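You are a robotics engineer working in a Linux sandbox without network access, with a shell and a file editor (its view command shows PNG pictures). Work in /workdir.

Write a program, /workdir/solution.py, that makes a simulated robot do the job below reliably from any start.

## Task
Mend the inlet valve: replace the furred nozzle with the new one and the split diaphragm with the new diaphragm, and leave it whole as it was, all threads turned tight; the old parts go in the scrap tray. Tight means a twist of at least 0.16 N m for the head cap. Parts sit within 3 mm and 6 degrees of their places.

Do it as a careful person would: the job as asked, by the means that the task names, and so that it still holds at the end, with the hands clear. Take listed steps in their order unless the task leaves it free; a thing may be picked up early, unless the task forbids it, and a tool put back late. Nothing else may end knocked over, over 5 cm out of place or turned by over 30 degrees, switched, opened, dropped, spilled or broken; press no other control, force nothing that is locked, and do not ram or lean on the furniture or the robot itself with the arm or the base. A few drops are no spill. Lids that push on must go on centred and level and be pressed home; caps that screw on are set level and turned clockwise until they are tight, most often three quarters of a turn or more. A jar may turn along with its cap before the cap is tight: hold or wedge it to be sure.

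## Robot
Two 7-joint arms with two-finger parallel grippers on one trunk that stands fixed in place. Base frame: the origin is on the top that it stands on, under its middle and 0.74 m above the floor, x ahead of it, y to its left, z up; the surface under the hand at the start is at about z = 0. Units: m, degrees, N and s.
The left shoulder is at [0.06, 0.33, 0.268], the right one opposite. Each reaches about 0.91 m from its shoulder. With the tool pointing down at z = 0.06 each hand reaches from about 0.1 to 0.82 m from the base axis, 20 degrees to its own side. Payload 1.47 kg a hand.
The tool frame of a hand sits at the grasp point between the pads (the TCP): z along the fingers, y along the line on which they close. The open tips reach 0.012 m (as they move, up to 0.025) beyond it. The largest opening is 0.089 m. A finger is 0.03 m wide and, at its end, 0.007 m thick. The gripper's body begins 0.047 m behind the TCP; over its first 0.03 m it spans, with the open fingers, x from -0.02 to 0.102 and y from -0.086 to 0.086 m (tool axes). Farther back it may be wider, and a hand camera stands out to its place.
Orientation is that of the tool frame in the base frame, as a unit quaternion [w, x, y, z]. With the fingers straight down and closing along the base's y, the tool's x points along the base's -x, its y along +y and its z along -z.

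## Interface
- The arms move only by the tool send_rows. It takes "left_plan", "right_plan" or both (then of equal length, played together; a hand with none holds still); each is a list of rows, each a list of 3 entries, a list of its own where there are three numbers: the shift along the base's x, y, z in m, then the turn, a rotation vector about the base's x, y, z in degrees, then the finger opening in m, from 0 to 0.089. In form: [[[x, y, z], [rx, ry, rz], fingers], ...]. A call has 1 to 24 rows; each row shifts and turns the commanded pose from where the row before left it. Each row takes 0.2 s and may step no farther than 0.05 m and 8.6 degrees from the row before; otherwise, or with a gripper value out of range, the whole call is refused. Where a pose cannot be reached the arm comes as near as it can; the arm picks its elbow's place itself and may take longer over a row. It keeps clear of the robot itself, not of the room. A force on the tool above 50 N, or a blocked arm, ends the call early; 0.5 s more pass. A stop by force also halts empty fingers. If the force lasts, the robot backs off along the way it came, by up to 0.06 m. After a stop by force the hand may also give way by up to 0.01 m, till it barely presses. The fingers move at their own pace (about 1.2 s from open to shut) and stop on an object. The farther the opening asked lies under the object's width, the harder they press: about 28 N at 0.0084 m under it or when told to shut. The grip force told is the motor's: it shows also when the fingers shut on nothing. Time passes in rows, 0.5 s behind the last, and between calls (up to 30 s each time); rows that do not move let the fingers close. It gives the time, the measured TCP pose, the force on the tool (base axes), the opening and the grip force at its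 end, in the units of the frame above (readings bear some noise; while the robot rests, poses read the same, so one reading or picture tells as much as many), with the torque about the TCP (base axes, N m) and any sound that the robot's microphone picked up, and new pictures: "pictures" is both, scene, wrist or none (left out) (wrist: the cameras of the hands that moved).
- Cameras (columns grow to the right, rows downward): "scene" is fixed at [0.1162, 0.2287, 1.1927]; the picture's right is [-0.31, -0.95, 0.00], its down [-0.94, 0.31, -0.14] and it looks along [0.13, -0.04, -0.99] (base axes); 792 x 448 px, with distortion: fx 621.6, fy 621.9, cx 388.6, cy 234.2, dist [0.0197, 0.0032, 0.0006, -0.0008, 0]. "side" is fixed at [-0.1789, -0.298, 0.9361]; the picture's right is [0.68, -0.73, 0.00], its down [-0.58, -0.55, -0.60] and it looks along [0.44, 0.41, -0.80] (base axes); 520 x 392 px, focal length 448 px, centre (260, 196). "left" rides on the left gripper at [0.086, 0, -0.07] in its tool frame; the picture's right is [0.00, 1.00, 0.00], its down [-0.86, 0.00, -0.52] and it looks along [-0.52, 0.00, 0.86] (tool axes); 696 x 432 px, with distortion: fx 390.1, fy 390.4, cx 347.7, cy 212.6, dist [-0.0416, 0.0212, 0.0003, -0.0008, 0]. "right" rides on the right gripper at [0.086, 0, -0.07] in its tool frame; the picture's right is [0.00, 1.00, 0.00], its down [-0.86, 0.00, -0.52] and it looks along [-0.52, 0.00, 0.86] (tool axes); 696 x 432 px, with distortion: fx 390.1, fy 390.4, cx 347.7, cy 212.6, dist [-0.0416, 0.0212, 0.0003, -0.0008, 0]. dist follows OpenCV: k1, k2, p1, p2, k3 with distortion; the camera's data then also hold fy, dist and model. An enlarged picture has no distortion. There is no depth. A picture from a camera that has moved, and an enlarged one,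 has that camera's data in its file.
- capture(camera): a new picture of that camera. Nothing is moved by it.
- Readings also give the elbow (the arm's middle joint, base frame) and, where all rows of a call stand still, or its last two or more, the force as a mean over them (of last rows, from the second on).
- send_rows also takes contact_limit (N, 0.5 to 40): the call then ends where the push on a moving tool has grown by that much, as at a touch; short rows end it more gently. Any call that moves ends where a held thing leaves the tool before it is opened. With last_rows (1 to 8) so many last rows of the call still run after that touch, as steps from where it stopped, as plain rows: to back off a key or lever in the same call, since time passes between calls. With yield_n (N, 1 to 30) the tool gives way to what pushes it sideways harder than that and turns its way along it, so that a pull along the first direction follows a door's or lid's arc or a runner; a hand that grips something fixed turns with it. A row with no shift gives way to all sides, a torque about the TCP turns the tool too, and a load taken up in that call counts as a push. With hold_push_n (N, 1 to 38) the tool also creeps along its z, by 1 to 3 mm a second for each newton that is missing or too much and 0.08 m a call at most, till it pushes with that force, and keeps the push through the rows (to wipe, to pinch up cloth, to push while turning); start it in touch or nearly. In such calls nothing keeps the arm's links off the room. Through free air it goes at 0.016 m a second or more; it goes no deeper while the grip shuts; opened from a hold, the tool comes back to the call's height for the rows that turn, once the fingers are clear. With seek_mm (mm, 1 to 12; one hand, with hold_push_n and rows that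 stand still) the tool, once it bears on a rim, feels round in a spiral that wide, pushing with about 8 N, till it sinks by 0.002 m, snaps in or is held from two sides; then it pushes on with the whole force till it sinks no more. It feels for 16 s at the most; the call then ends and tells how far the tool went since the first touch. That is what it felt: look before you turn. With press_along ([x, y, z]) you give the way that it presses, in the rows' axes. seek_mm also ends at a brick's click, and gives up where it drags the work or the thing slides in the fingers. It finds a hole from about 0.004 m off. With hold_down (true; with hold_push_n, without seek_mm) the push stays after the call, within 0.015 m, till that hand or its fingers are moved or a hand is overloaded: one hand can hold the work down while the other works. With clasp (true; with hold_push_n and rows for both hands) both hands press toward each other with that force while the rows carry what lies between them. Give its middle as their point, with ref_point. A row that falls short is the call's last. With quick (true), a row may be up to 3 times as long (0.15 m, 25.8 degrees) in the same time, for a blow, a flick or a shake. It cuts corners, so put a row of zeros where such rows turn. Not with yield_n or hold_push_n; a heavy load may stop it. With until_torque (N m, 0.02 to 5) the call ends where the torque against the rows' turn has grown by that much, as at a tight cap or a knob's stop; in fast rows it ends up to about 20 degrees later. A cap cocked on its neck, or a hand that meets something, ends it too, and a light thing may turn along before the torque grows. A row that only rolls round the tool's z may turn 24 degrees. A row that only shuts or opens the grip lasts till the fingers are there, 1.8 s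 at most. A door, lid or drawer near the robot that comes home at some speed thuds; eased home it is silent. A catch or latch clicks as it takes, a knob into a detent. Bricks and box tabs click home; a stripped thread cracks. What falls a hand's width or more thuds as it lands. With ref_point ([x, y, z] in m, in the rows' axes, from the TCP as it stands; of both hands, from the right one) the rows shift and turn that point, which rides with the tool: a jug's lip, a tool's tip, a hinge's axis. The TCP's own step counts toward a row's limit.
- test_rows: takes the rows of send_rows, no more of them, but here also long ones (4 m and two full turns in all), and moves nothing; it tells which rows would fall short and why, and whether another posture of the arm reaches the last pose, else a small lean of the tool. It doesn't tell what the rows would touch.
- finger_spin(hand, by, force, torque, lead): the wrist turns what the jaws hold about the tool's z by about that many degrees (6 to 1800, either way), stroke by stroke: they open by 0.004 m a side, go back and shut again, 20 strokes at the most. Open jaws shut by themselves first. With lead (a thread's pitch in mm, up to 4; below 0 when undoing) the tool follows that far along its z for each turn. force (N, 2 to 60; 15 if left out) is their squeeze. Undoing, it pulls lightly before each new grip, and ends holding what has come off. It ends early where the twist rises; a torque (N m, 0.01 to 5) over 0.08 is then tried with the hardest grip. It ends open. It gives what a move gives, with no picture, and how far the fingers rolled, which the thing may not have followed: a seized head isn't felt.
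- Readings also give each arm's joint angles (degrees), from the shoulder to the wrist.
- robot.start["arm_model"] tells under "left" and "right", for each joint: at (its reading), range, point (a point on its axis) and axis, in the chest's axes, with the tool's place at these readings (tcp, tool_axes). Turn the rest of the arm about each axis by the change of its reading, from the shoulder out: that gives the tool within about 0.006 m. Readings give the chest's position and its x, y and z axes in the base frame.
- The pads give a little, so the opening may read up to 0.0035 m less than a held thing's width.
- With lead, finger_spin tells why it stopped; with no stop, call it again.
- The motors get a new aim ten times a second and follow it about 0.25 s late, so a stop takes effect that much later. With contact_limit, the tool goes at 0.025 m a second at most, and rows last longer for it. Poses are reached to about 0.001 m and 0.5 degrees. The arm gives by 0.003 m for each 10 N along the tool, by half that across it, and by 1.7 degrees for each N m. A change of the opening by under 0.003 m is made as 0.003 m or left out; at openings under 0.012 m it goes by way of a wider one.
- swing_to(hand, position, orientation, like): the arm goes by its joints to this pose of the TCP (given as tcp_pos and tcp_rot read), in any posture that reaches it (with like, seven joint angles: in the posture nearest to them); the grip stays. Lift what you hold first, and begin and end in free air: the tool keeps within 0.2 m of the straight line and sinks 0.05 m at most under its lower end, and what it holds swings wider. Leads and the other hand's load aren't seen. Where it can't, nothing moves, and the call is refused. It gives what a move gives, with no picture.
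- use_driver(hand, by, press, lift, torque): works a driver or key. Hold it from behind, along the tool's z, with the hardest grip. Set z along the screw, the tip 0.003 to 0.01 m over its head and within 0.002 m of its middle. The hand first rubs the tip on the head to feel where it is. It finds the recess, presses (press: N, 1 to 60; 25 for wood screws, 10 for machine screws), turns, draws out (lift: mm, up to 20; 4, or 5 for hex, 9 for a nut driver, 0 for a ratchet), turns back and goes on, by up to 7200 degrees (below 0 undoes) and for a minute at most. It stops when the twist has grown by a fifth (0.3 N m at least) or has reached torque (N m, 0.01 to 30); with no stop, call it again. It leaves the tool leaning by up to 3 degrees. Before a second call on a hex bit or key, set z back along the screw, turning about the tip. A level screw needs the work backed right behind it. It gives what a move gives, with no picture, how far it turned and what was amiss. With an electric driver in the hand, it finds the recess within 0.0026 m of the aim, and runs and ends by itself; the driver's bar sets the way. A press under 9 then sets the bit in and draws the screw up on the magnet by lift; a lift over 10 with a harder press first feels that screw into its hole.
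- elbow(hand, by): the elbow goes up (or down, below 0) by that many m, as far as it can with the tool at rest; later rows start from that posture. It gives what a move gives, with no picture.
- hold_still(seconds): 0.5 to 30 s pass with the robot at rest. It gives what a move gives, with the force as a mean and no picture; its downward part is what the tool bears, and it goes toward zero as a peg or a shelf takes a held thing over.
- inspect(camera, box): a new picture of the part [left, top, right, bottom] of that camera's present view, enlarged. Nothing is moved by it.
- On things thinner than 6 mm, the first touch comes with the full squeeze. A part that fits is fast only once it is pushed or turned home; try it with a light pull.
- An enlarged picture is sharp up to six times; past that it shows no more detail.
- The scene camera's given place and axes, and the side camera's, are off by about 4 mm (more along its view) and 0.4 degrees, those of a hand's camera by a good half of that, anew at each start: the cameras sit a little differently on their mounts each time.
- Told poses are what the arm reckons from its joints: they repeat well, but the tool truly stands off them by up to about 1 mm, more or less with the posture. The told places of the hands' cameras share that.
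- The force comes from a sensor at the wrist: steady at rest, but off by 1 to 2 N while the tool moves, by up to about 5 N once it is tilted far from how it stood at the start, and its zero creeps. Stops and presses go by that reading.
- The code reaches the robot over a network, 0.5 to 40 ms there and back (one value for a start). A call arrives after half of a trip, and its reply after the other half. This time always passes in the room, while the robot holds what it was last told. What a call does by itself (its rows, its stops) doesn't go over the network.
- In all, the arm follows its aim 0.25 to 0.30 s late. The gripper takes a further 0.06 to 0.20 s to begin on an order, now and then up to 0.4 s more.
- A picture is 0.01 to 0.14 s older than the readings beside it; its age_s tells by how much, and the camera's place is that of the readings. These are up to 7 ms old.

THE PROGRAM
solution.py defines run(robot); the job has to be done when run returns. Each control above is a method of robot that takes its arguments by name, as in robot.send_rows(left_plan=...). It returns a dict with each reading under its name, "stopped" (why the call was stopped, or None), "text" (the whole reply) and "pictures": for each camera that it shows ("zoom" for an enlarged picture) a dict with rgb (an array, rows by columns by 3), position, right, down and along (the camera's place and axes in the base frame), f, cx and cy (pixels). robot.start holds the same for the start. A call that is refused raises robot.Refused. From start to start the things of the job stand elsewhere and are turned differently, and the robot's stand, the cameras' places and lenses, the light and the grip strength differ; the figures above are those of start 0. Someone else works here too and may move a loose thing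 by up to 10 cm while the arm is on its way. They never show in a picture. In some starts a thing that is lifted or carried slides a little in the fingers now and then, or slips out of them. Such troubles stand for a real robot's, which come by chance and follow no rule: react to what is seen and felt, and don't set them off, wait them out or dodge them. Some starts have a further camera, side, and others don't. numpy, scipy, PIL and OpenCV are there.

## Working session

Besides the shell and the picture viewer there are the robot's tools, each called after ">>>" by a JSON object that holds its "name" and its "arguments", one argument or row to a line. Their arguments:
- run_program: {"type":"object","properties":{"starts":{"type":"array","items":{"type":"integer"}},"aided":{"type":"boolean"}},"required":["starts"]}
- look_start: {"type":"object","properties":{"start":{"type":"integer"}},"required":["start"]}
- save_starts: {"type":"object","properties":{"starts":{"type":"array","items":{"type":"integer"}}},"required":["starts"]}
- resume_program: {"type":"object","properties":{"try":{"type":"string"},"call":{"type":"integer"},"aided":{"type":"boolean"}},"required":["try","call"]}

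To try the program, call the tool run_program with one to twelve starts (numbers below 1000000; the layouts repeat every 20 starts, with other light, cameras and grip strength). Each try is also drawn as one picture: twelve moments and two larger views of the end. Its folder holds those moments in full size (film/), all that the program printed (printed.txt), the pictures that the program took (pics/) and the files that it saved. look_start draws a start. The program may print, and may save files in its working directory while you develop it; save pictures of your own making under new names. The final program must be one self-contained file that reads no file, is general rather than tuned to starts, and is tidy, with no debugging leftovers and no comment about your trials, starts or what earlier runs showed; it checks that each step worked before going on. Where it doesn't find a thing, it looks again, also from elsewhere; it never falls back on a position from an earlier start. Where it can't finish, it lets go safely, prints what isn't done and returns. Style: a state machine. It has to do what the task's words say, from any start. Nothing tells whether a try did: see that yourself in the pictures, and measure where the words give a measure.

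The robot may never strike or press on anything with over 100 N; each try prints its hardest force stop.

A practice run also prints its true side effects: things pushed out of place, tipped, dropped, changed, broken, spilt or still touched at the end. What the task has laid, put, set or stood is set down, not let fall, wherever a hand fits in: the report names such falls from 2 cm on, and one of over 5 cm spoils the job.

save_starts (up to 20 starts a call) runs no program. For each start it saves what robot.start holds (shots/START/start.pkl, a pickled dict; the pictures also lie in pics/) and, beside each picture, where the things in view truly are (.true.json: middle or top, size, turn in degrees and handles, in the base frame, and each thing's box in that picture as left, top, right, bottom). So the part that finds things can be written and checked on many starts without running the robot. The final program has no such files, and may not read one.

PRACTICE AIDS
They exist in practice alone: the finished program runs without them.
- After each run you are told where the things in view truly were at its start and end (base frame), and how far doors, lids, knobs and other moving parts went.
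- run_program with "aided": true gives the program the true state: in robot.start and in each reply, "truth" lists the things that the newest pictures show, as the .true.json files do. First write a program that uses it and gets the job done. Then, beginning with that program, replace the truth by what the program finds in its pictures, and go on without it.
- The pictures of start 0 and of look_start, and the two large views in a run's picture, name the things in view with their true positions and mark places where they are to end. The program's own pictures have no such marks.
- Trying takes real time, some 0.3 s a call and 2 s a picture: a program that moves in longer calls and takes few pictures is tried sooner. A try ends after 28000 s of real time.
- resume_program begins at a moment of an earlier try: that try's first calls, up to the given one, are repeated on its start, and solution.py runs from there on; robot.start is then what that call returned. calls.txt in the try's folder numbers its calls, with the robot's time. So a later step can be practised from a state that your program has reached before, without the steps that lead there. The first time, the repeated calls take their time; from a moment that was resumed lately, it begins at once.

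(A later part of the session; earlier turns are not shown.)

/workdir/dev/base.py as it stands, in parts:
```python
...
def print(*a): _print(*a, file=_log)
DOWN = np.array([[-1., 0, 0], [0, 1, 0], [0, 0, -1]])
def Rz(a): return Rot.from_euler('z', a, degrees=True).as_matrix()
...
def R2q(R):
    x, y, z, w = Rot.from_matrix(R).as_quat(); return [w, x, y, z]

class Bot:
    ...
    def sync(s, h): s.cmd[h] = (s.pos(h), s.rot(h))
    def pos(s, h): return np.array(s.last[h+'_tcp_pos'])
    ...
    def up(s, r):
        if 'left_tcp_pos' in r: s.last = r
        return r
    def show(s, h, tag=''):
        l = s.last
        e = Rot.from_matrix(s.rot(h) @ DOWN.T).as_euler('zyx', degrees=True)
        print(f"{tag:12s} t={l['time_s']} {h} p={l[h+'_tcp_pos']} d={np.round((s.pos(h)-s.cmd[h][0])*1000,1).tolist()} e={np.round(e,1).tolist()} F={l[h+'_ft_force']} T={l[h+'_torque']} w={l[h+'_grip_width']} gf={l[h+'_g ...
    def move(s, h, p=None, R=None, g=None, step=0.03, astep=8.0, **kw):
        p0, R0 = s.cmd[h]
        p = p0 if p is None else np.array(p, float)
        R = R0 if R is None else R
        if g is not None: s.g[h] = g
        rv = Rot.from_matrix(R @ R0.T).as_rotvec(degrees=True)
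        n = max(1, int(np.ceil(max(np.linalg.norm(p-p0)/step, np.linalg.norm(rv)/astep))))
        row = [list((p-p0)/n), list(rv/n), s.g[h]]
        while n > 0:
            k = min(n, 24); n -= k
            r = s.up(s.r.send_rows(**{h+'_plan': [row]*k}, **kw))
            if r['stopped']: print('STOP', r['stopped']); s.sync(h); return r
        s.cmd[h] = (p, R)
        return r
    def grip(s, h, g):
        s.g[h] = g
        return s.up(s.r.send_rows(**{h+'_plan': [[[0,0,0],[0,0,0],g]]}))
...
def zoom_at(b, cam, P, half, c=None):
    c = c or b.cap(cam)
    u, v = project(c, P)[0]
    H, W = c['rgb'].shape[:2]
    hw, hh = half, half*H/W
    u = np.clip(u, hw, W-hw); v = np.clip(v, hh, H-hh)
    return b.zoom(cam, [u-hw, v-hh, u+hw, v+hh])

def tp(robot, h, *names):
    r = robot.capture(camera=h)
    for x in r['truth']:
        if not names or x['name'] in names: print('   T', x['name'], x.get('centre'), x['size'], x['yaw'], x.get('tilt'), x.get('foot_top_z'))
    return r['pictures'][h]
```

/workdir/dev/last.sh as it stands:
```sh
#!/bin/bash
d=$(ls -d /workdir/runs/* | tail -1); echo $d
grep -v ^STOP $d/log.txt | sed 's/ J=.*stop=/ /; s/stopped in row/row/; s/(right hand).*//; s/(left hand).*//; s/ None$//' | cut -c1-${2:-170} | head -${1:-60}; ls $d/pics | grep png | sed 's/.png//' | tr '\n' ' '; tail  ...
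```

```bash
cd /workdir; dev/last.sh 70 400 | sed 's/\[0.051, 0.051, 0.058\]//; s/ right p=/ /; s/ gf=.*//'
```

```text
/workdir/runs/008_start0
in tray      t=313.1 [0.2529, -0.1396, 0.047] d=[0.0, 0.0, 0.0] e=[0.2, 0.2, 0.1] F=[0.3, 0.1, 0.5] T=[-0.02, 0.04, 0.02] w=0.0161
{'stopped': None, 'text': 'right hand would fall short: row 2, 3, 4 (row 2: joint 7 at its end (1 is at the shoulder); short by 0.0 m and 12.0 degrees; another posture of the arm reaches the last pose)', 'right hand would fall short': 'row 2, 3, 4 (row 2: joint 7 at its end (1 is at the shoulder); short by 0.0 m and 12.0 degrees; another posture of the arm reaches the last pose)', 'truth': [{'name
             t=322.2 [0.4884, 0.2089, 0.0333] d=[0.4, -0.3, 0.8] e=[-90.1, 0.1, 24.7] F=[0.4, 0.3, 0.4] T=[-0.07, 0.03, 0.04] w=0.0295
grip noz     t=323.6 [0.4881, 0.2089, 0.0331] d=[0.1, -0.3, 0.6] e=[-90.1, 0.1, 24.7] F=[0.1, 0.2, 0.1] T=[-0.05, 0.01, 0.02] w=0.0156
   T new nozzle [0.469, 0.137, 0.221] [0.016, 0.016, 0.027] -126.0 0 [0.207, 0.235]
   T new nozzle [0.33, 0.175, 0.147] [0.016, 0.016, 0.027] -36.0 0 [0.133, 0.161]
noz in       t=334.4 [0.337, 0.1744, 0.1524] d=[0.0, 0.0, 0.0] e=[-0.3, 24.8, -0.0] F=[-0.2, 0.5, 0.6] T=[-0.01, 0.03, 0.03] w=0.0156
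   T new nozzle [0.331, 0.175, 0.133] [0.016, 0.016, 0.027] -36.0 0 [0.12, 0.147]
   T new nozzle [0.33, 0.175, 0.127] [0.016, 0.016, 0.027] -32.0 0 [0.113, 0.14]
ring on      t=350.0 [0.3308, 0.1751, 0.1549] d=[0.0, 0.0, 0.0] e=[-89.6, -0.0, -0.2] F=[-0.2, 0.1, -0.1] T=[-0.02, 0.06, 0.03] w=0.0389
   T seat ring [0.331, 0.175, 0.134] [0.039, 0.039, 0.022] -90.0 0 [0.123, 0.145]
   T seat ring [0.331, 0.175, 0.133] [0.039, 0.039, 0.022] -90.0 0 [0.122, 0.144]
grip dia     t=358.1 [0.2608, 0.2419, 0.03] d=[-0.2, -0.1, 0.5] e=[-45.0, 0.3, -0.0] F=[0.4, 0.3, 0.1] T=[-0.03, 0.05, 0.02] w=0.0103
dia on       t=365.2 [0.3323, 0.1749, 0.171] d=[0.0, 0.0, 0.0] e=[-45.0, 0.3, -0.0] F=[0.4, 0.3, 0.4] T=[-0.03, 0.07, 0.02] w=0.0103
   T new diaphragm [0.332, 0.175, 0.148] [0.032, 0.032, 0.013] 151.0 0 [0.141, 0.154]
   T new diaphragm [0.331, 0.175, 0.148] [0.032, 0.032, 0.013] 151.0 0 [0.141, 0.154]
grip cap     t=372.7 [0.2189, 0.0903, 0.046] d=[-1.1, -0.7, 0.0] e=[-45.2, -0.1, -0.0] F=[0.2, 0.0, 0.6] T=[-0.03, 0.04, 0.01] w=0.0509
cap on       t=384.3 [0.3298, 0.1749, 0.168] d=[0.0, 0.0, 0.0] e=[-45.2, 0.0, -0.1] F=[-0.5, 0.6, 0.6] T=[-0.1, 0.07, 0.06] w=0.0509
   T head cap [0.33, 0.175, 0.151]  -134.0 0 [0.122, 0.181]
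turn         t=387.2 [0.3302, 0.175, 0.1674] d=[0.2, 0.0, -0.0] e=[-134.8, -0.1, 0.0] F=[0.5, 1.1, -2.5] T=[0.0, 0.07, 0.04] w=0.0509
   T head cap [0.33, 0.175, 0.151]  136.0 0 [0.122, 0.18]
turn         t=395.7 [0.3301, 0.1747, 0.1677] d=[0.1, -0.3, 0.9] e=[-134.8, -0.4, -0.1] F=[0.3, 0.3, 0.1] T=[-0.03, 0.03, 0.02] w=0.0509
   T head cap [0.33, 0.175, 0.15]  47.0 0 [0.121, 0.179]
turn         t=404.7 [0.3297, 0.1744, 0.1675] d=[-0.3, -0.6, 1.3] e=[-135.0, -0.4, -0.3] F=[0.5, 1.0, 0.4] T=[-0.15, 0.07, 0.02] w=0.0509
   T head cap [0.33, 0.175, 0.15]  -44.0 0 [0.12, 0.179]
turn         t=414.7 [0.3302, 0.1748, 0.1674] d=[0.2, -0.2, 1.8] e=[-135.0, -0.2, -0.3] F=[0.5, 2.1, -0.6] T=[-0.02, 0.05, 0.01] w=0.0509
   T head cap [0.33, 0.175, 0.149]  -134.0 0 [0.12, 0.178]
turn         t=423.9 [0.3305, 0.175, 0.1681] d=[0.5, 0.0, 3.1] e=[-135.0, -0.2, -0.4] F=[-0.3, 0.5, 0.2] T=[-0.07, 0.09, 0.04] w=0.0509
   T head cap [0.33, 0.175, 0.148]  137.0 0 [0.119, 0.178]
turn         t=432.4 [0.3298, 0.1745, 0.1679] d=[-0.2, -0.5, 3.5] e=[-134.7, -0.3, -0.4] F=[-1.2, -3.0, 1.0] T=[-0.19, 0.09, 0.05] w=0.0509
   T head cap [0.33, 0.175, 0.148]  47.0 0 [0.118, 0.177]
turn         t=441.7 [0.33, 0.1743, 0.1675] d=[0.0, -0.7, 3.7] e=[-135.0, -0.3, -0.2] F=[0.3, 0.8, 0.3] T=[-0.11, 0.04, 0.0] w=0.0509
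   T head cap [0.33, 0.175, 0.147]  -43.0 0 [0.118, 0.176]
turn         t=450.9 [0.3299, 0.1748, 0.1676] d=[-0.1, -0.2, 4.4] e=[-135.0, -0.2, -0.3] F=[0.3, 0.4, 0.0] T=[-0.04, 0.07, 0.02] w=0.0509
   T head cap [0.33, 0.175, 0.146]  -133.0 0 [0.117, 0.176]
turn         t=460.2 [0.3299, 0.1747, 0.1676] d=[-0.1, -0.3, 5.0] e=[-135.2, -0.4, -0.3] F=[0.6, 0.9, 0.0] T=[-0.03, 0.08, 0.0] w=0.0509
   T head cap [0.33, 0.175, 0.146]  137.0 0 [0.117, 0.175]
turn         t=469.4 [0.3298, 0.1743, 0.1674] d=[-0.2, -0.7, 5.4] e=[-135.1, -0.2, -0.4] F=[-2.1, -1.9, 0.3] T=[-0.06, 0.09, 0.07] w=0.0509
   T head cap [0.33, 0.175, 0.145]  47.0 0 [0.116, 0.175]
turn         t=477.6 [0.33, 0.1746, 0.1692] d=[0.0, -0.4, 7.8] e=[-135.0, -0.3, -0.2] F=[-0.8, -2.5, 4.1] T=[-0.08, 0.09, 0.06] w=0.0487
   T head cap [0.33, 0.175, 0.145]  -42.0 0 [0.115, 0.174]
turn         t=486.6 [0.33, 0.1747, 0.1691] d=[0.0, -0.3, 8.3] e=[-135.4, -0.1, -0.1] F=[-0.1, -0.1, 3.1] T=[-0.08, 0.04, 0.06] w=0.0487
   T head cap [0.33, 0.175, 0.144]  -132.0 0 [0.115, 0.173]
turn         t=495.2 [0.3299, 0.1742, 0.1685] d=[-0.1, -0.8, 8.3] e=[-135.1, 0.2, -0.3] F=[-2.7, -3.3, 3.7] T=[-0.09, 0.12, 0.05] w=0.0487
   T head cap [0.33, 0.175, 0.143]  138.0 0 [0.114, 0.173]
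turn         t=504.6 [0.33, 0.1745, 0.1681] d=[0.0, -0.5, 8.5] e=[-135.0, -0.4, -0.3] F=[0.7, 0.7, 0.3] T=[-0.08, 0.06, 0.01] w=0.0487
   T head cap [0.33, 0.175, 0.143]  48.0 0 [0.113, 0.172]
turn         t=513.0 [0.3293, 0.1744, 0.1675] d=[-0.7, -0.6, 8.5] e=[-134.8, -0.4, -0.3] F=[-3.1, -2.0, 1.5] T=[-0.22, 0.03, 0.04] w=0.0487
   T head cap [0.33, 0.175, 0.142]  -42.0 0 [0.113, 0.171]
turn         t=522.0 [0.3305, 0.1753, 0.1676] d=[0.0, 0.0, 0.0] e=[-131.2, -0.2, -0.2] F=[0.6, 3.8, 0.1] T=[-0.03, 0.02, -0.1] w=0.0485
   T head cap [0.33, 0.175, 0.142]  -124.0 0 [0.112, 0.171]
ght_grip_force: 25.4
right_joint angles: [31.9, 27.1, 36.1, 96.5, -18.1, 62.3, 24.8]
right_elbow: [0.189, -0.2131, 0.509]
right joints allow a turn about the tool's z of: [160.0, -220.0]
chest position: [0.0, 0.0001, 0.2681]
chest axes: [[1.0, 0.0, 0.0], [0.0, 1.0, 0.0], [0.0, 0.0, 1.0]]
row 12 
291_right 292_zoom 296_right 299_right 302_right 311_right 314_right 322_right 326_right 335_right 338_right 343_right 348_right 354_right 359_right 365_right 370_right 375_right 381_right 386_right 391_right 397_right 402_right 407_right 413_right 418_right 368 522.0 s capture
```

```bash
cd /workdir; tail -8 runs/008_start0/calls.txt; python3 - <<'EOF'
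s=open('dev/base.py').read()
old=s[s.index("        row = [list((p-p0)/n)"):s.index("        s.cmd[h] = (p, R)")]
new='''        rows = []; pc, Rc = p0.copy(), R0
        for i in range(1, n+1):
            dp = np.round(p0+(p-p0)*i/n-pc, 4)
            Ri = Rot.from_rotvec(rv*i/n, degrees=True).as_matrix() @ R0
            dr = np.round(Rot.from_matrix(Ri @ Rc.T).as_rotvec(degrees=True), 1)
            pc = pc+dp; Rc = Rot.from_rotvec(dr, degrees=True).as_matrix() @ Rc
            rows.append([dp.tolist(), dr.tolist(), s.g[h]])
        for i in range(0, n, 24):
            r = s.up(s.r.send_rows(**{h+'_plan': rows[i:i+24]}, **kw))
            if r['stopped']: print('STOP', r['stopped']); s.sync(h); return r
        p, R = pc, Rc
'''
s=s.replace(old,new)
open('dev/base.py','w').write(s)
EOF
cat > dev/e7.py <<'EOF'
def run(robot):
    b = Bot(robot); h='right'
    A=[0.33,0.175]
    def down(xy,z0,z1,tag,lim=3):
        b.move(h,list(xy)+[z0]); b.move(h,list(xy)+[z1],step=0.001,contact_limit=lim); b.show(h,tag)
    b.grip(h,0.062); b.move(h,A+[0.158],Rz(-80)@DOWN); b.show(h,'open'); b.grip(h,0.04); b.show(h,'grip')
    b.move(h,None,Rz(-50)@DOWN); b.show(h,'back'); tp(robot,h,'head cap')
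    for a in (-62,-70,-74,-78,-81,-84,-87,-90,-93,-96):
        b.move(h,None,Rz(a)@DOWN,astep=2); b.show(h,'turn %d'%a)
        if b.last[h+'_torque'][2]>0.36: break
    tp(robot,h,'head cap')
    b.grip(h,0.062); b.show(h,'open'); b.move(h,A+[0.25],Rz(-90)@DOWN,g=0.075); tp(robot,h,'head cap')
    b.move(h,[0.45,-0.099,0.25]); b.move(h,[0.45,-0.099,0.045]); b.grip(h,0.044); b.move(h,[0.45,-0.099,0.22])
    b.move(h,[0.33,0.028,0.22]); b.move(h,[0.33,0.028,0.18]);  tp(robot,h,'float arm')
    down([0.3305,0.0275],0.172,0.15,'float in');  tp(robot,h,'float arm')
    b.grip(h,0.075); b.move(h,[0.33,0.028,0.25]); tp(robot,h,'float arm')
    b.move(h,[0.20,-0.001,0.25],DOWN,g=0.03); b.move(h,[0.20,-0.001,0.0275]); b.grip(h,0.0); b.show(h,'pin')
    b.move(h,[0.20,-0.001,0.21]); b.move(h,[0.26,0.115,0.21]); b.move(h,[0.268,0.1158,0.198]);c=tp(robot,h,'pivot pin'); zoom_at(b,h,[0.32,0.115,0.177],70,c)
    b.move(h,[0.308,0.1158,0.198],step=0.001,contact_limit=6); b.show(h,'pin in'); tp(robot,h,'pivot pin','float arm')
    b.grip(h,0.03); b.move(h,[0.30,0.115,0.26]); tp(robot,h)
EOF
cat dev/base.py dev/e7.py > solution.py
```

```text
361 510.1 s send_rows
362 513.0 s send_rows
363 513.0 s capture
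364 514.6 s send_rows
365 517.6 s send_rows
366 518.9 s send_rows
367 522.0 s send_rows
368 522.0 s capture
```

>>> {"name": "resume_program", "arguments": {
  "try": "runs/008_start0",
  "call": 367,
  "aided": true
}}

```text
start 0: the program ran to its end; ended at 582 s after 46 calls; force stops 0; side effects: none; picture: runs/009_start0/film.png
truly, at the start (base frame, m): new nozzle middle [0.488, 0.216, 0.014], turned -126.0 degrees; new diaphragm middle [0.261, 0.242, 0.007], turned 151.0 degrees; float arm middle [0.33, 0.077, 0.147], turned -90.0 degrees; pivot pin middle [0.327, 0.115, 0.177], turned -90.0 degrees; head cap middle [0.33, 0.175, 0.141], turned -90.0 degrees; scrap tray top [0.253, -0.18, 0.004], turned -87.0 degrees
truly, at the end (base frame, m): new nozzle middle [0.33, 0.175, 0.127], turned -32.0 degrees; seat ring middle [0.331, 0.175, 0.133], turned -90.0 degrees; new diaphragm middle [0.331, 0.175, 0.148], turned 151.0 degrees; float arm middle [0.33, 0.077, 0.147], turned -90.0 degrees; pivot pin middle [0.327, 0.116, 0.177], turned -89.0 degrees; head cap middle [0.33, 0.175, 0.141], turned -134.0 degrees; furred nozzle middle [0.251, -0.138, 0.018], turned -91.0 degrees; split diaphragm middle [0.254, -0.18, 0.011], turned -90.0 degrees; scrap tray top [0.253, -0.18, 0.004], turned -87.0 degrees; spares block middle [0.267, 0.379, 0.009], turned -100.0 degrees; scrap tray middle [0.253, -0.18, 0.015], turned -87.0 degrees; leaflet middle [0.519, 0.473, 0.133], turned -89.0 degrees
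```

```bash
cd /workdir; dev/last.sh 70 400 | sed 's/\[0.051, 0.051, 0.058\]//; s/ right p=/ /; s/ gf=.*//'
```

```text
/workdir/runs/009_start0
open         t=525.1 [0.3285, 0.1752, 0.1577] d=[-1.5, 0.2, -0.3] e=[-79.7, -0.2, -0.3] F=[0.7, 0.5, 0.3] T=[-0.08, 0.1, 0.03] w=0.0617
grip         t=526.5 [0.3301, 0.1749, 0.1583] d=[0.1, -0.1, 0.3] e=[-79.8, -0.3, -0.2] F=[1.1, 0.6, 1.2] T=[-0.06, 0.02, 0.03] w=0.0509
back         t=527.9 [0.33, 0.1748, 0.1585] d=[-0.0, -0.2, 0.5] e=[-49.8, -0.3, -0.1] F=[0.6, 0.4, 0.7] T=[-0.07, 0.07, 0.03] w=0.0509
   T head cap [0.33, 0.175, 0.142]  -94.0 0 [0.113, 0.171]
turn -62     t=529.6 [0.33, 0.1748, 0.1584] d=[-0.0, -0.2, 0.4] e=[-61.6, -0.2, -0.3] F=[0.4, -0.1, 0.1] T=[-0.01, 0.04, 0.05] w=0.0509
turn -70     t=531.0 [0.3301, 0.1749, 0.1584] d=[0.1, -0.1, 0.4] e=[-69.6, -0.3, -0.2] F=[0.4, 0.4, 0.2] T=[-0.03, 0.03, 0.14] w=0.0509
turn -74     t=532.0 [0.3301, 0.1749, 0.1583] d=[0.1, -0.1, 0.3] e=[-73.2, -0.3, -0.2] F=[1.0, 0.4, 0.3] T=[-0.08, 0.06, 0.2] w=0.0509
turn -78     t=532.9 [0.3301, 0.1749, 0.1583] d=[0.1, -0.1, 0.3] e=[-77.7, -0.3, -0.2] F=[0.2, 0.4, 0.2] T=[-0.03, 0.04, 0.24] w=0.0509
turn -81     t=533.9 [0.3301, 0.1749, 0.1583] d=[0.1, -0.1, 0.3] e=[-80.2, -0.3, -0.2] F=[2.6, 0.2, 0.2] T=[-0.07, 0.03, 0.24] w=0.0509
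turn -84     t=534.8 [0.3301, 0.1749, 0.1583] d=[0.1, -0.1, 0.3] e=[-83.2, -0.3, -0.2] F=[3.4, -0.4, 0.3] T=[-0.04, 0.09, 0.31] w=0.0509
turn -87     t=535.8 [0.3301, 0.1749, 0.1583] d=[0.1, -0.1, 0.3] e=[-86.4, -0.3, -0.2] F=[3.0, -0.1, 0.3] T=[-0.05, 0.07, 0.34] w=0.0509
turn -90     t=536.7 [0.3302, 0.1749, 0.1583] d=[0.2, -0.1, 0.3] e=[-89.4, -0.1, -0.2] F=[3.0, 0.0, 0.2] T=[-0.07, 0.09, 0.33] w=0.0509
turn -93     t=537.7 [0.3302, 0.1753, 0.1582] d=[0.2, 0.3, 0.2] e=[-92.4, -0.3, -0.3] F=[2.7, 2.2, 0.2] T=[-0.01, 0.04, 0.31] w=0.0509
turn -96     t=538.6 [0.3301, 0.1748, 0.1582] d=[0.1, -0.2, 0.2] e=[-94.9, -0.4, -0.3] F=[3.2, 0.1, 0.3] T=[-0.03, 0.06, 0.45] w=0.0509
   T head cap [0.33, 0.175, 0.141]  -134.0 0 [0.112, 0.171]
open         t=539.8 [0.3292, 0.175, 0.1576] d=[-0.8, 0.0, -0.4] e=[-95.7, -0.2, -0.3] F=[0.5, 0.3, 0.0] T=[-0.05, 0.08, 0.04] w=0.0617
   T head cap [0.33, 0.175, 0.141]  -134.0 0 [0.112, 0.171]
   T float arm [0.329, 0.076, 0.172] [0.208, 0.054, 0.074] -90.0 0 [0.135, 0.209]
float in     t=556.9 [0.3302, 0.028, 0.1564] d=[0.0, 0.0, 0.0] e=[-89.8, -0.1, 0.1] F=[0.7, 2.5, 1.4] T=[0.1, 0.06, 0.0] w=0.054
   T float arm [0.33, 0.076, 0.149] [0.208, 0.054, 0.074] -90.0 0 [0.111, 0.186]
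   T float arm [0.33, 0.077, 0.147] [0.208, 0.054, 0.074] -90.0 0 [0.11, 0.184]
pin          t=566.1 [0.1999, -0.0013, 0.0272] d=[-0.1, -0.3, -0.3] e=[0.2, -0.1, -0.1] F=[0.6, 0.5, 0.2] T=[-0.07, 0.08, 0.03] w=0.0127
   T pivot pin [0.291, 0.116, 0.177] [0.013, 0.013, 0.042] -90.0 90 [0.169, 0.185]
pin in       t=579.8 [0.3035, 0.1149, 0.1973] d=[0.0, 0.0, 0.0] e=[0.2, 0.1, -0.3] F=[-0.5, -0.1, 0.0] T=[-0.07, 0.04, 0.02] w=0.0127
   T float arm [0.33, 0.077, 0.147] [0.208, 0.054, 0.074] -90.0 0 [0.11, 0.184]
   T pivot pin [0.327, 0.116, 0.177] [0.013, 0.013, 0.042] -90.0 90 [0.169, 0.185]
   T new nozzle [0.33, 0.175, 0.127] [0.016, 0.016, 0.027] -32.0 0 [0.113, 0.14]
   T seat ring [0.331, 0.175, 0.133] [0.039, 0.039, 0.022] -90.0 0 [0.122, 0.144]
   T new diaphragm [0.331, 0.175, 0.148] [0.032, 0.032, 0.013] 151.0 0 [0.141, 0.154]
   T float arm [0.33, 0.077, 0.147] [0.208, 0.054, 0.074] -90.0 0 [0.11, 0.184]
   T pivot pin [0.327, 0.116, 0.177] [0.013, 0.013, 0.042] -89.0 94 [0.168, 0.186]
   T head cap [0.33, 0.175, 0.141]  -134.0 0 [0.112, 0.171]
   T furred nozzle [0.251, -0.138, 0.018] [0.016, 0.016, 0.027] -91.0 0 [0.004, 0.031]
   T split diaphragm [0.254, -0.18, 0.011] [0.032, 0.032, 0.013] -90.0 0 [0.004, 0.017]
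   T scrap tray None [0.144, 0.104] -87.0 None
   T spares block [0.267, 0.379, 0.009] [0.11, 0.06, 0.018] -100.0 0 [0.0, 0.018]
   T scrap tray [0.253, -0.18, 0.015] [0.15, 0.11, 0.03] -87.0 0 [0.0, 0.03]
   T leaflet [0.519, 0.473, 0.133] [0.42, 0.193, 0.265] -89.0 0 [0.0, 0.265]
424_right 435_right 438_right 446_right 449_right 452_right 459_right 460_zoom 463_right 467_right 413 582.1 s capture
```

```bash
cd /workdir; python3 -c "
import pickle, numpy as np, json
for i in range(20):
    s=pickle.load(open(f'shots/{i}/start.pkl','rb'))
    T={}
    for c in ('scene','left','right','side'):
        try:
            for th in json.load(open(f'shots/{i}/pics/000_{c}.true.json'))['things']:
                if 'centre' in th: T[th['name']]=th
        except Exception as e: pass
    print(i, np.round(s['left_joint angles']).astype(int), np.round(s['right_joint angles']).astype(int), s['arm_model']['left']['point'][0], s['arm_model']['right']['point'][0], s['pictures']['side']['position'].round(2) if 'side' in s['pictures'] else None, T.get('spares block',{}).get('centre'),T.get('spares block',{}).get('yaw'), T.get('leaflet',{}).get('centre'))
"; cp runs/009_start0/film.png /tmp/a.png; python3 -c "
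import cv2; a=cv2.imread('/tmp/a.png'); print(a.shape)"
```

```text
0 [-94 -14  27  96   6  96 113] [  18   11   19   81   -4   89 -143] [0.06, 0.33, 0.0] [0.06, -0.33, 0.0] [-0.18 -0.3   0.94] None None None
1 [  32   -1   11   82    0   98 -137] [ 109  -38  -79   90  -38   96 -152] [0.06, 0.33, 0.0] [0.06, -0.33, 0.0] [-0.19 -0.76  1.17] None None [0.531, 0.16, 0.133]
2 [  67  -39  -27  124  -17   92 -136] [  44  -14   -6  107   -2   87 -142] [0.06, 0.33, 0.0] [0.06, -0.33, 0.0] [-0.11  0.95  0.61] [0.172, 0.263, 0.009] -117.0 [0.576, 0.427, 0.133]
3 [  41  -13   -4   94   -1   99 -144] [  66  -25  -25  102  -10  100 -139] [0.06, 0.33, 0.0] [0.06, -0.33, 0.0] [0.12 0.7  0.87] None None [0.593, 0.243, 0.133]
4 [  56   -8  -14  107   -2   81 -137] [  70  -54  -32  116  -27  111 -141] [0.06, 0.33, 0.0] [0.06, -0.33, 0.0] [ 0.57 -0.65  0.99] [0.198, -0.029, 0.009] -95.0 [0.61, 0.153, 0.133]
5 [  64  -49  -33  122  -25  101 -145] [  42  -19    4  112    1   87 -134] [0.06, 0.33, 0.0] [0.06, -0.33, 0.0] [-0.08  1.24  0.94] [0.267, 0.333, 0.009] -66.0 [0.64, 0.431, 0.133]
6 [  70  -34  -26  104  -15  107 -137] [  37   -2    4   80    0  102 -139] [0.06, 0.33, 0.0] [0.06, -0.33, 0.0] [ 0.1  -0.98  0.94] None None None
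7 [  54  -22  -17   99   -6  102 -143] [  56  -20  -17  108   -6   91 -141] [0.06, 0.33, 0.0] [0.06, -0.33, 0.0] [0.46 1.07 1.  ] None None None
8 [  40  -13   -4   95   -1   98 -144] [  83  -68  -37  126  -37  112 -129] [0.06, 0.33, 0.0] [0.06, -0.33, 0.0] [-0.14 -0.57  0.94] None None [0.422, 0.221, 0.133]
9 [  44   -4    9   88    1   96 -126] [-54 -36  26 113  15 100 149] [0.06, 0.33, 0.0] [0.06, -0.33, 0.0] [0.57 0.44 0.94] None None [0.533, 0.168, 0.133]
10 [  56  -44  -19  112  -14  110 -142] [  38   -2    5   87    0   95 -137] [0.06, 0.33, 0.0] [0.06, -0.33, 0.0] [ 0.24 -0.58  0.75] None None None
11 [  33   -1   -1   95    0   86 -148] [  61  -49  -22  120  -17  106 -139] [0.06, 0.33, 0.0] [0.06, -0.33, 0.0] [-0.28 -0.68  1.21] [0.294, 0.161, 0.009] -89.0 [0.549, 0.239, 0.133]
12 [  70  -27  -28  112  -12   92 -136] [  68  -38  -28  122  -16   92 -135] [0.06, 0.33, 0.0] [0.06, -0.33, 0.0] [ 0.27 -0.78  0.76] [0.305, 0.164, 0.009] -81.0 [0.604, 0.179, 0.133]
13 [-45 -33  21 118  11  94 153] [  47   -5    4   84    0  101 -128] [0.06, 0.33, 0.0] [0.06, -0.33, 0.0] [-0.09  0.97  1.12] None None [0.51, 0.272, 0.133]
14 [  51  -21  -15   99   -5  101 -144] [  61  -24  -22  108   -9   94 -140] [0.06, 0.33, 0.0] [0.06, -0.33, 0.0] [0.45 0.76 0.72] None None [0.52, 0.212, 0.133]
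15 [  68  -23  -27  106  -10   95 -137] [  70  -29  -28  108  -13   98 -137] [0.06, 0.33, 0.0] [0.06, -0.33, 0.0] [-0.18  0.37  0.79] [0.189, 0.075, 0.009] -127.0 [0.608, 0.156, 0.133]
16 [  62  -30  -24  118  -12   89 -138] [-64 -33  46 112  23  92 158] [0.06, 0.33, 0.0] [0.06, -0.33, 0.0] [0.21 0.78 0.77] [0.233, 0.2, 0.009] -63.0 [0.542, 0.215, 0.133]
17 [  49  -23  -14  100   -6  102 -145] [-47 -49  28 129  21  96 154] [0.06, 0.33, 0.0] [0.06, -0.33, 0.0] [0.16 0.77 0.75] None None [0.586, 0.215, 0.133]
18 [  77  -61  -40  120  -37  109 -140] [  37   -2    4   82    0  100 -139] [0.06, 0.33, 0.0] [0.06, -0.33, 0.0] [ 0.15 -0.85  1.06] [0.266, 0.246, 0.009] -63.0 [0.58, 0.381, 0.133]
19 [  42    6    8   91   -1   82 -129] [-63 -29  32 108  15  98 148] [0.06, 0.33, 0.0] [0.06, -0.33, 0.0] [0.42 1.14 1.33] None None [0.552, 0.083, 0.133]
(1000, 1280, 3)
```

View /tmp/a.png

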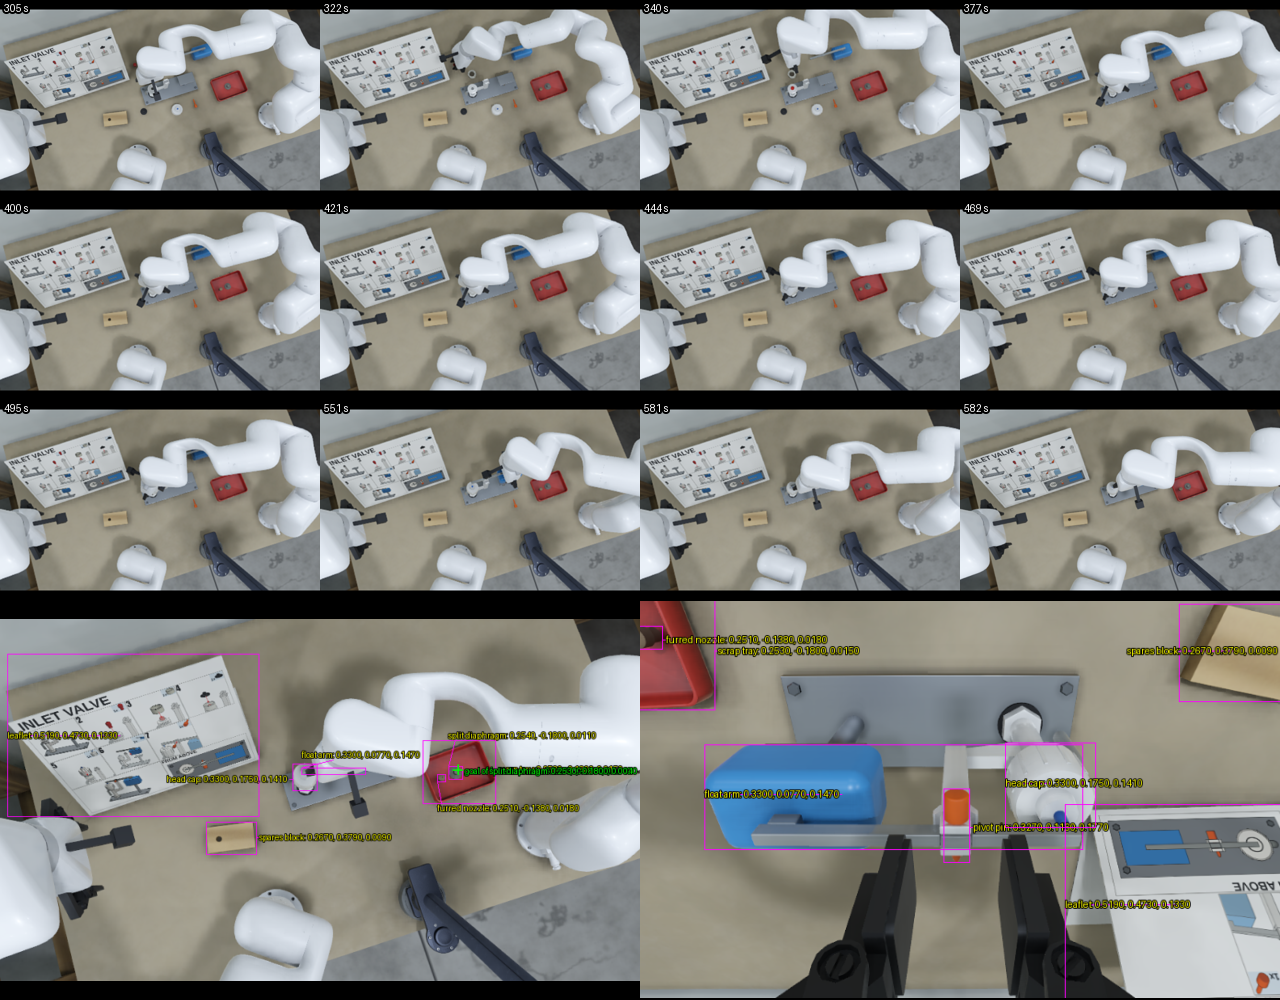

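```bash
cd /workdir; cat > dev/e8.py <<'EOF'
def run(robot):
    b = Bot(robot); h='right'
    T={}
    def upd(cam='scene'):
        r=robot.capture(camera=cam)
        for x in r['truth']:
            if 'centre' in x or x['name'] not in T:
                c=np.array(x.get('centre',x.get('top')))
                if x['name'] in T and x['name']!=held[0] and np.linalg.norm(T[x['name']]['c'][:2]-c[:2])>0.004: print('  MOVED',x['name'],T[x['name']]['c'],c,b.last['time_s'])
                T[x['name']]=dict(x,c=c)
    held=[None]
    for hh,sg in (('left',1),('right',-1)):
        p=b.pos(hh); b.move(hh,[p[0],p[1],0.42])
    def swing(hh,p,R,like):
        r=b.up(robot.swing_to(hand=hh,position=p,orientation=R2q(R),like=like)); b.cmd[hh]=(np.array(p,float),R); b.show(hh,'swing')
    swing('left',[0.20,0.62,0.42],Rz(180)@DOWN,[-64,-20,0,90,0,100,-64])
    swing('right',[0.38,-0.33,0.42],Rz(-90)@DOWN,[0,-20,0,90,0,100,-90])
    upd()
    V=T['head cap']['c'].copy(); V[2]=0
    def at(x,y,z): return V+[x,y,z]
    def spot(rad):
        best=None
        for x in np.arange(0.14,0.5,0.01):
            for y in np.arange(-0.3,0.1,0.01):
                if np.hypot(x-0.06,y+0.33)<0.27 or np.hypot(x,y)<0.22: continue
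                d=np.hypot(max(abs(x-V[0])-0.04,0),max(abs(y-V[1]+0.08)-0.12,0))-0.03
                for n,t in T.items():
                    if t['c'][2]>0.1 and n!='leaflet': continue
                    if n=='leaflet': d=min(d,np.hypot(max(abs(x-t['c'][0])-0.12,0),max(abs(y-t['c'][1])-0.22,0))-0.04)
                    else: d=min(d,np.hypot(x-t['c'][0],y-t['c'][1])-max(t['size'][:2])/2)
                if best is None or d>best[0]: best=(d,x,y)
        print('spot',np.round(best,3))
        return np.array([best[1],best[2],0])
    def rel(n,tag):
        upd(h); t=T[n]
        print('  ',tag,n,np.round((t['c']-b.pos(h))*1000),t['yaw'],t.get('tilt'),'w',b.last[h+'_grip_width'],'t',b.last['time_s'])
    def mv(*a,**k):
        r=b.move(h,*a,**k)
        if r['stopped'] and 'as much as' not in r['stopped']: print('  !!',r['stopped'], r['text'].split('chest axes')[1][50:], b.pos(h))
    def carry(n,dest,z,op):
        held[0]=n
        p=b.cmd[h][0]; mv([p[0],p[1],0.25]); rel(n,'lifted')
        mv([dest[0],dest[1],0.25]); rel(n,'over')
        mv([dest[0],dest[1],z+0.012]); rel(n,'low')
        mv([dest[0],dest[1],z-0.005],step=0.002,contact_limit=2); b.grip(h,op)
        mv([dest[0],dest[1],0.25]); upd(h); print('   put',T[n]['c']-dest,T[n].get('tilt')); held[0]=None
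    R9=Rz(-90)@DOWN
    mv(at(-0.026,-0.06,0.27),DOWN,g=0.03); upd(h); mv(at(-0.026,-0.06,0.197)); b.grip(h,0.0); mv(at(-0.061,-0.06,0.197),step=0.005); held[0]='pivot pin'; rel('pivot pin','got')
    carry('pivot pin',spot(0.03),0.028,0.03)
    mv(at(0,-0.145,0.25),R9,g=0.075); mv(at(0,-0.145,0.155)); b.grip(h,0.044); rel('float arm','got')
    carry('float arm',spot(0.1),0.045,0.075)
    z=0.154
    mv(at(0,0,0.25),Rz(-138)@DOWN,g=0.062); mv(at(0,0,z))
    for k in range(16):
        b.grip(h,0.04); z+=0.00065; mv(at(0,0,z),Rz(-44)@DOWN,astep=23)
        if k<15: b.grip(h,0.06); mv(None,Rz(-138)@DOWN,astep=23)
    rel('head cap','got'); carry('head cap',spot(0.03),0.042,0.064)
    tr=T['scrap tray']['c']*[1,1,0]
    mv(at(0,0,0.25),R9,g=0.028); upd(h); mv(at(0,0,0.171)); b.grip(h,0.004); rel('split diaphragm','got'); carry('split diaphragm',tr+[0.03,0.02,0],0.034,0.028)
    mv(at(0,0,0.25),R9,g=0.054); mv(at(0,0,0.153)); b.grip(h,0.03); rel('seat ring','got'); carry('seat ring',spot(0.03),0.031,0.054)
    mv(at(0,0,0.25),R9,g=0.03); mv(at(0,0,0.154)); b.grip(h,0.004); rel('furred nozzle','got'); carry('furred nozzle',tr+[0.03,-0.02,0],0.045,0.03)
    upd()
EOF
cat dev/base.py dev/e8.py > solution.py
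```

```text
(no output)
```

>>> {"name": "run_program", "arguments": {
  "starts": [1,3,5,7,12,15,18,22],
  "aided": true
}}

```text
start 1: the program ran to its end; ended at 203 s after 154 calls; force stops 0; side effects: none; picture: runs/010_start1/film.png
truly, at the start (base frame, m): new nozzle middle [0.383, 0.048, 0.014], turned 74.0 degrees; new diaphragm middle [0.263, 0.045, 0.007], turned -54.0 degrees; float arm middle [0.28, -0.123, 0.147], turned -90.0 degrees; pivot pin middle [0.277, -0.085, 0.177], turned -90.0 degrees; head cap middle [0.28, -0.025, 0.141], turned -90.0 degrees; scrap tray top [0.197, -0.349, 0.004], turned -108.0 degrees; leaflet middle [0.531, 0.16, 0.133], turned -90.0 degrees
truly, at the end (base frame, m): new nozzle middle [0.383, 0.048, 0.014], turned 74.0 degrees; seat ring middle [0.212, 0.091, 0.011], turned -90.0 degrees; new diaphragm middle [0.263, 0.045, 0.007], turned -54.0 degrees; float arm middle [0.451, -0.162, 0.037], turned -90.0 degrees; pivot pin middle [0.513, -0.299, 0.007], turned -90.0 degrees; head cap middle [0.369, -0.3, 0.029], turned -21.0 degrees; furred nozzle middle [0.232, -0.369, 0.018], turned -88.0 degrees; split diaphragm middle [0.237, -0.33, 0.011], turned -89.0 degrees; scrap tray top [0.205, -0.351, 0.004], turned -107.0 degrees; scrap tray middle [0.205, -0.351, 0.015], turned -107.0 degrees

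start 3: the program ran to its end; ended at 189 s after 154 calls; force stops 0; side effects: none; picture: runs/010_start3/film.png
truly, at the start (base frame, m): new nozzle middle [0.432, -0.035, 0.014], turned -51.0 degrees; new diaphragm middle [0.254, -0.015, 0.007], turned -65.0 degrees; float arm middle [0.33, -0.023, 0.147], turned -90.0 degrees; pivot pin middle [0.327, 0.015, 0.177], turned -90.0 degrees; head cap middle [0.33, 0.075, 0.141], turned -90.0 degrees; scrap tray top [0.397, -0.235, 0.004], turned -55.0 degrees; leaflet middle [0.593, 0.243, 0.133], turned -96.0 degrees; scrap tray middle [0.397, -0.235, 0.015], turned -55.0 degrees
truly, at the end (base frame, m): new nozzle middle [0.432, -0.035, 0.014], turned -51.0 degrees; seat ring middle [0.304, -0.197, 0.011], turned -91.0 degrees; new diaphragm middle [0.254, -0.015, 0.007], turned -65.0 degrees; float arm middle [0.451, -0.066, 0.037], turned -81.0 degrees; pivot pin middle [0.513, -0.103, 0.007], turned -90.0 degrees; head cap middle [0.209, -0.1, 0.029], turned -21.0 degrees; furred nozzle middle [0.425, -0.254, 0.018], turned -90.0 degrees; split diaphragm middle [0.44, -0.213, 0.011], turned -91.0 degrees; scrap tray top [0.415, -0.232, 0.004], turned -54.0 degrees; scrap tray middle [0.415, -0.232, 0.015], turned -54.0 degrees

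start 5: the program ran to its end; ended at 203 s after 154 calls; force stops 0; side effects: none; picture: runs/010_start5/film.png
truly, at the start (base frame, m): new nozzle middle [0.251, 0.089, 0.014], turned 165.0 degrees; new diaphragm middle [0.416, 0.256, 0.007], turned 127.0 degrees; float arm middle [0.33, 0.077, 0.147], turned -90.0 degrees; pivot pin middle [0.327, 0.115, 0.177], turned -90.0 degrees; head cap middle [0.33, 0.175, 0.141], turned -90.0 degrees; scrap tray top [0.242, -0.195, 0.004], turned -125.0 degrees; spares block middle [0.267, 0.333, 0.009], turned -66.0 degrees; scrap tray middle [0.242, -0.195, 0.015], turned -125.0 degrees; leaflet middle [0.64, 0.431, 0.133], turned -94.0 degrees
truly, at the end (base frame, m): new nozzle middle [0.251, 0.089, 0.014], turned 165.0 degrees; seat ring middle [0.491, 0.089, 0.011], turned -90.0 degrees; new diaphragm middle [0.416, 0.256, 0.007], turned 127.0 degrees; float arm middle [0.49, -0.103, 0.037], turned -90.0 degrees; pivot pin middle [0.512, -0.301, 0.006], turned -89.0 degrees; head cap middle [0.39, -0.301, 0.029], turned -25.0 degrees; furred nozzle middle [0.271, -0.214, 0.018], turned -90.0 degrees; split diaphragm middle [0.273, -0.174, 0.011], turned -90.0 degrees; scrap tray top [0.243, -0.195, 0.004], turned -124.0 degrees; scrap tray middle [0.243, -0.195, 0.015], turned -124.0 degrees

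start 7: the program ran to its end; ended at 202 s after 154 calls; force stops 0; side effects: none; picture: runs/010_start7/film.png
truly, at the start (base frame, m): new nozzle middle [0.51, 0.004, 0.014], turned 95.0 degrees; new diaphragm middle [0.212, 0.272, 0.015], turned -88.0 degrees; float arm middle [0.33, -0.023, 0.147], turned -90.0 degrees; pivot pin middle [0.327, 0.015, 0.177], turned -90.0 degrees; head cap middle [0.33, 0.075, 0.141], turned -90.0 degrees; scrap tray top [0.233, -0.29, 0.004], turned -81.0 degrees; scrap tray middle [0.233, -0.29, 0.015], turned -81.0 degrees
truly, at the end (base frame, m): new nozzle middle [0.51, 0.004, 0.014], turned 95.0 degrees; seat ring middle [0.35, -0.22, 0.011], turned -90.0 degrees; new diaphragm middle [0.212, 0.272, 0.015], turned -88.0 degrees; float arm middle [0.49, -0.142, 0.037], turned -90.0 degrees; pivot pin middle [0.513, -0.302, 0.007], turned -90.0 degrees; head cap middle [0.39, -0.3, 0.029], turned -24.0 degrees; furred nozzle middle [0.264, -0.31, 0.018], turned -72.0 degrees; split diaphragm middle [0.27, -0.269, 0.011], turned -101.0 degrees; scrap tray top [0.242, -0.288, 0.004], turned -83.0 degrees; scrap tray middle [0.242, -0.288, 0.015], turned -83.0 degrees

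start 12: the program ran to its end; ended at 191 s after 154 calls; force stops 0; side effects: none; picture: runs/010_start12/film.png
truly, at the start (base frame, m): new nozzle middle [0.39, 0.156, 0.014], turned -56.0 degrees; new diaphragm middle [0.325, 0.262, 0.007], turned 57.0 degrees; float arm middle [0.33, -0.123, 0.147], turned -90.0 degrees; pivot pin middle [0.327, -0.085, 0.177], turned -90.0 degrees; head cap middle [0.33, -0.025, 0.141], turned -90.0 degrees; scrap tray top [0.245, -0.323, 0.004], turned -64.0 degrees; spares block middle [0.305, 0.164, 0.009], turned -81.0 degrees; leaflet middle [0.604, 0.179, 0.133], turned -74.0 degrees; scrap tray middle [0.245, -0.323, 0.015], turned -64.0 degrees
truly, at the end (base frame, m): new nozzle middle [0.39, 0.156, 0.014], turned -56.0 degrees; seat ring middle [0.42, -0.299, 0.011], turned -90.0 degrees; new diaphragm middle [0.325, 0.262, 0.007], turned 57.0 degrees; float arm middle [0.49, -0.152, 0.037], turned -90.0 degrees; pivot pin middle [0.513, -0.3, 0.007], turned -90.0 degrees; head cap middle [0.209, 0.08, 0.029], turned -21.0 degrees; furred nozzle middle [0.275, -0.343, 0.018], turned -90.0 degrees; split diaphragm middle [0.282, -0.302, 0.011], turned -91.0 degrees; scrap tray top [0.256, -0.32, 0.004], turned -66.0 degrees; scrap tray middle [0.256, -0.32, 0.015], turned -66.0 degrees

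start 15: the program ran to its end; ended at 202 s after 154 calls; force stops 0; side effects: none; picture: runs/010_start15/film.png
truly, at the start (base frame, m): new nozzle middle [0.379, 0.112, 0.014], turned 91.0 degrees; new diaphragm middle [0.393, 0.244, 0.007], turned -108.0 degrees; float arm middle [0.33, -0.073, 0.147], turned -90.0 degrees; pivot pin middle [0.327, -0.035, 0.177], turned -90.0 degrees; head cap middle [0.33, 0.025, 0.141], turned -90.0 degrees; scrap tray top [0.318, -0.342, 0.004], turned -77.0 degrees; leaflet middle [0.608, 0.156, 0.133], turned -74.0 degrees; spares block middle [0.189, 0.075, 0.009], turned -127.0 degrees; scrap tray middle [0.318, -0.342, 0.015], turned -77.0 degrees
truly, at the end (base frame, m): new nozzle middle [0.379, 0.112, 0.014], turned 91.0 degrees; seat ring middle [0.21, -0.1, 0.011], turned -90.0 degrees; new diaphragm middle [0.393, 0.244, 0.007], turned -108.0 degrees; float arm middle [0.481, -0.133, 0.037], turned -90.0 degrees; pivot pin middle [0.514, -0.262, 0.007], turned -90.0 degrees; head cap middle [0.45, -0.3, 0.029], turned -24.0 degrees; furred nozzle middle [0.348, -0.362, 0.018], turned -90.0 degrees; split diaphragm middle [0.355, -0.321, 0.011], turned -92.0 degrees; scrap tray top [0.328, -0.34, 0.004], turned -79.0 degrees; scrap tray middle [0.328, -0.34, 0.015], turned -79.0 degrees

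start 18: the program ran to its end; ended at 201 s after 154 calls; force stops 0; side effects: none; picture: runs/010_start18/film.png
truly, at the start (base frame, m): new nozzle middle [0.37, 0.326, 0.014], turned 31.0 degrees; new diaphragm middle [0.285, 0.27, 0.025], turned 18.0 degrees; float arm middle [0.33, 0.027, 0.147], turned -90.0 degrees; pivot pin middle [0.327, 0.065, 0.177], turned -90.0 degrees; head cap middle [0.33, 0.125, 0.141], turned -90.0 degrees; scrap tray top [0.253, -0.196, 0.004], turned -127.0 degrees; leaflet middle [0.58, 0.381, 0.133], turned -75.0 degrees; spares block middle [0.266, 0.246, 0.009], turned -63.0 degrees
truly, at the end (base frame, m): new nozzle middle [0.37, 0.326, 0.014], turned 31.0 degrees; seat ring middle [0.47, 0.051, 0.011], turned -90.0 degrees; new diaphragm middle [0.285, 0.27, 0.025], turned 18.0 degrees; float arm middle [0.489, -0.122, 0.037], turned -90.0 degrees; pivot pin middle [0.514, -0.296, 0.007], turned -90.0 degrees; head cap middle [0.39, -0.3, 0.029], turned -23.0 degrees; furred nozzle middle [0.282, -0.216, 0.018], turned -90.0 degrees; split diaphragm middle [0.283, -0.176, 0.011], turned -96.0 degrees; scrap tray top [0.254, -0.196, 0.004], turned -127.0 degrees; scrap tray middle [0.254, -0.196, 0.015], turned -127.0 degrees

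start 22: the program ran to its end; ended at 205 s after 154 calls; force stops 0; side effects: none; picture: runs/010_start22/film.png
truly, at the start (base frame, m): new nozzle middle [0.34, 0.242, 0.014], turned 163.0 degrees; new diaphragm middle [0.337, 0.122, 0.011], turned 99.0 degrees; float arm middle [0.28, 0.027, 0.147], turned -90.0 degrees; pivot pin middle [0.277, 0.065, 0.177], turned -90.0 degrees; head cap middle [0.28, 0.125, 0.141], turned -90.0 degrees; scrap tray top [0.247, -0.258, 0.004], turned -81.0 degrees; leaflet middle [0.576, 0.427, 0.133], turned -84.0 degrees; spares block middle [0.172, 0.263, 0.009], turned -117.0 degrees
truly, at the end (base frame, m): new nozzle middle [0.34, 0.242, 0.014], turned 163.0 degrees; seat ring middle [0.41, -0.179, 0.011], turned -90.0 degrees; new diaphragm middle [0.337, 0.122, 0.011], turned 99.0 degrees; float arm middle [0.491, 0.007, 0.037], turned -90.0 degrees; pivot pin middle [0.514, -0.192, 0.007], turned -90.0 degrees; head cap middle [0.44, -0.301, 0.029], turned -25.0 degrees; furred nozzle middle [0.278, -0.278, 0.018], turned -90.0 degrees; split diaphragm middle [0.285, -0.238, 0.011], turned -93.0 degrees; scrap tray top [0.256, -0.256, 0.004], turned -83.0 degrees; scrap tray middle [0.256, -0.256, 0.015], turned -83.0 degrees
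```

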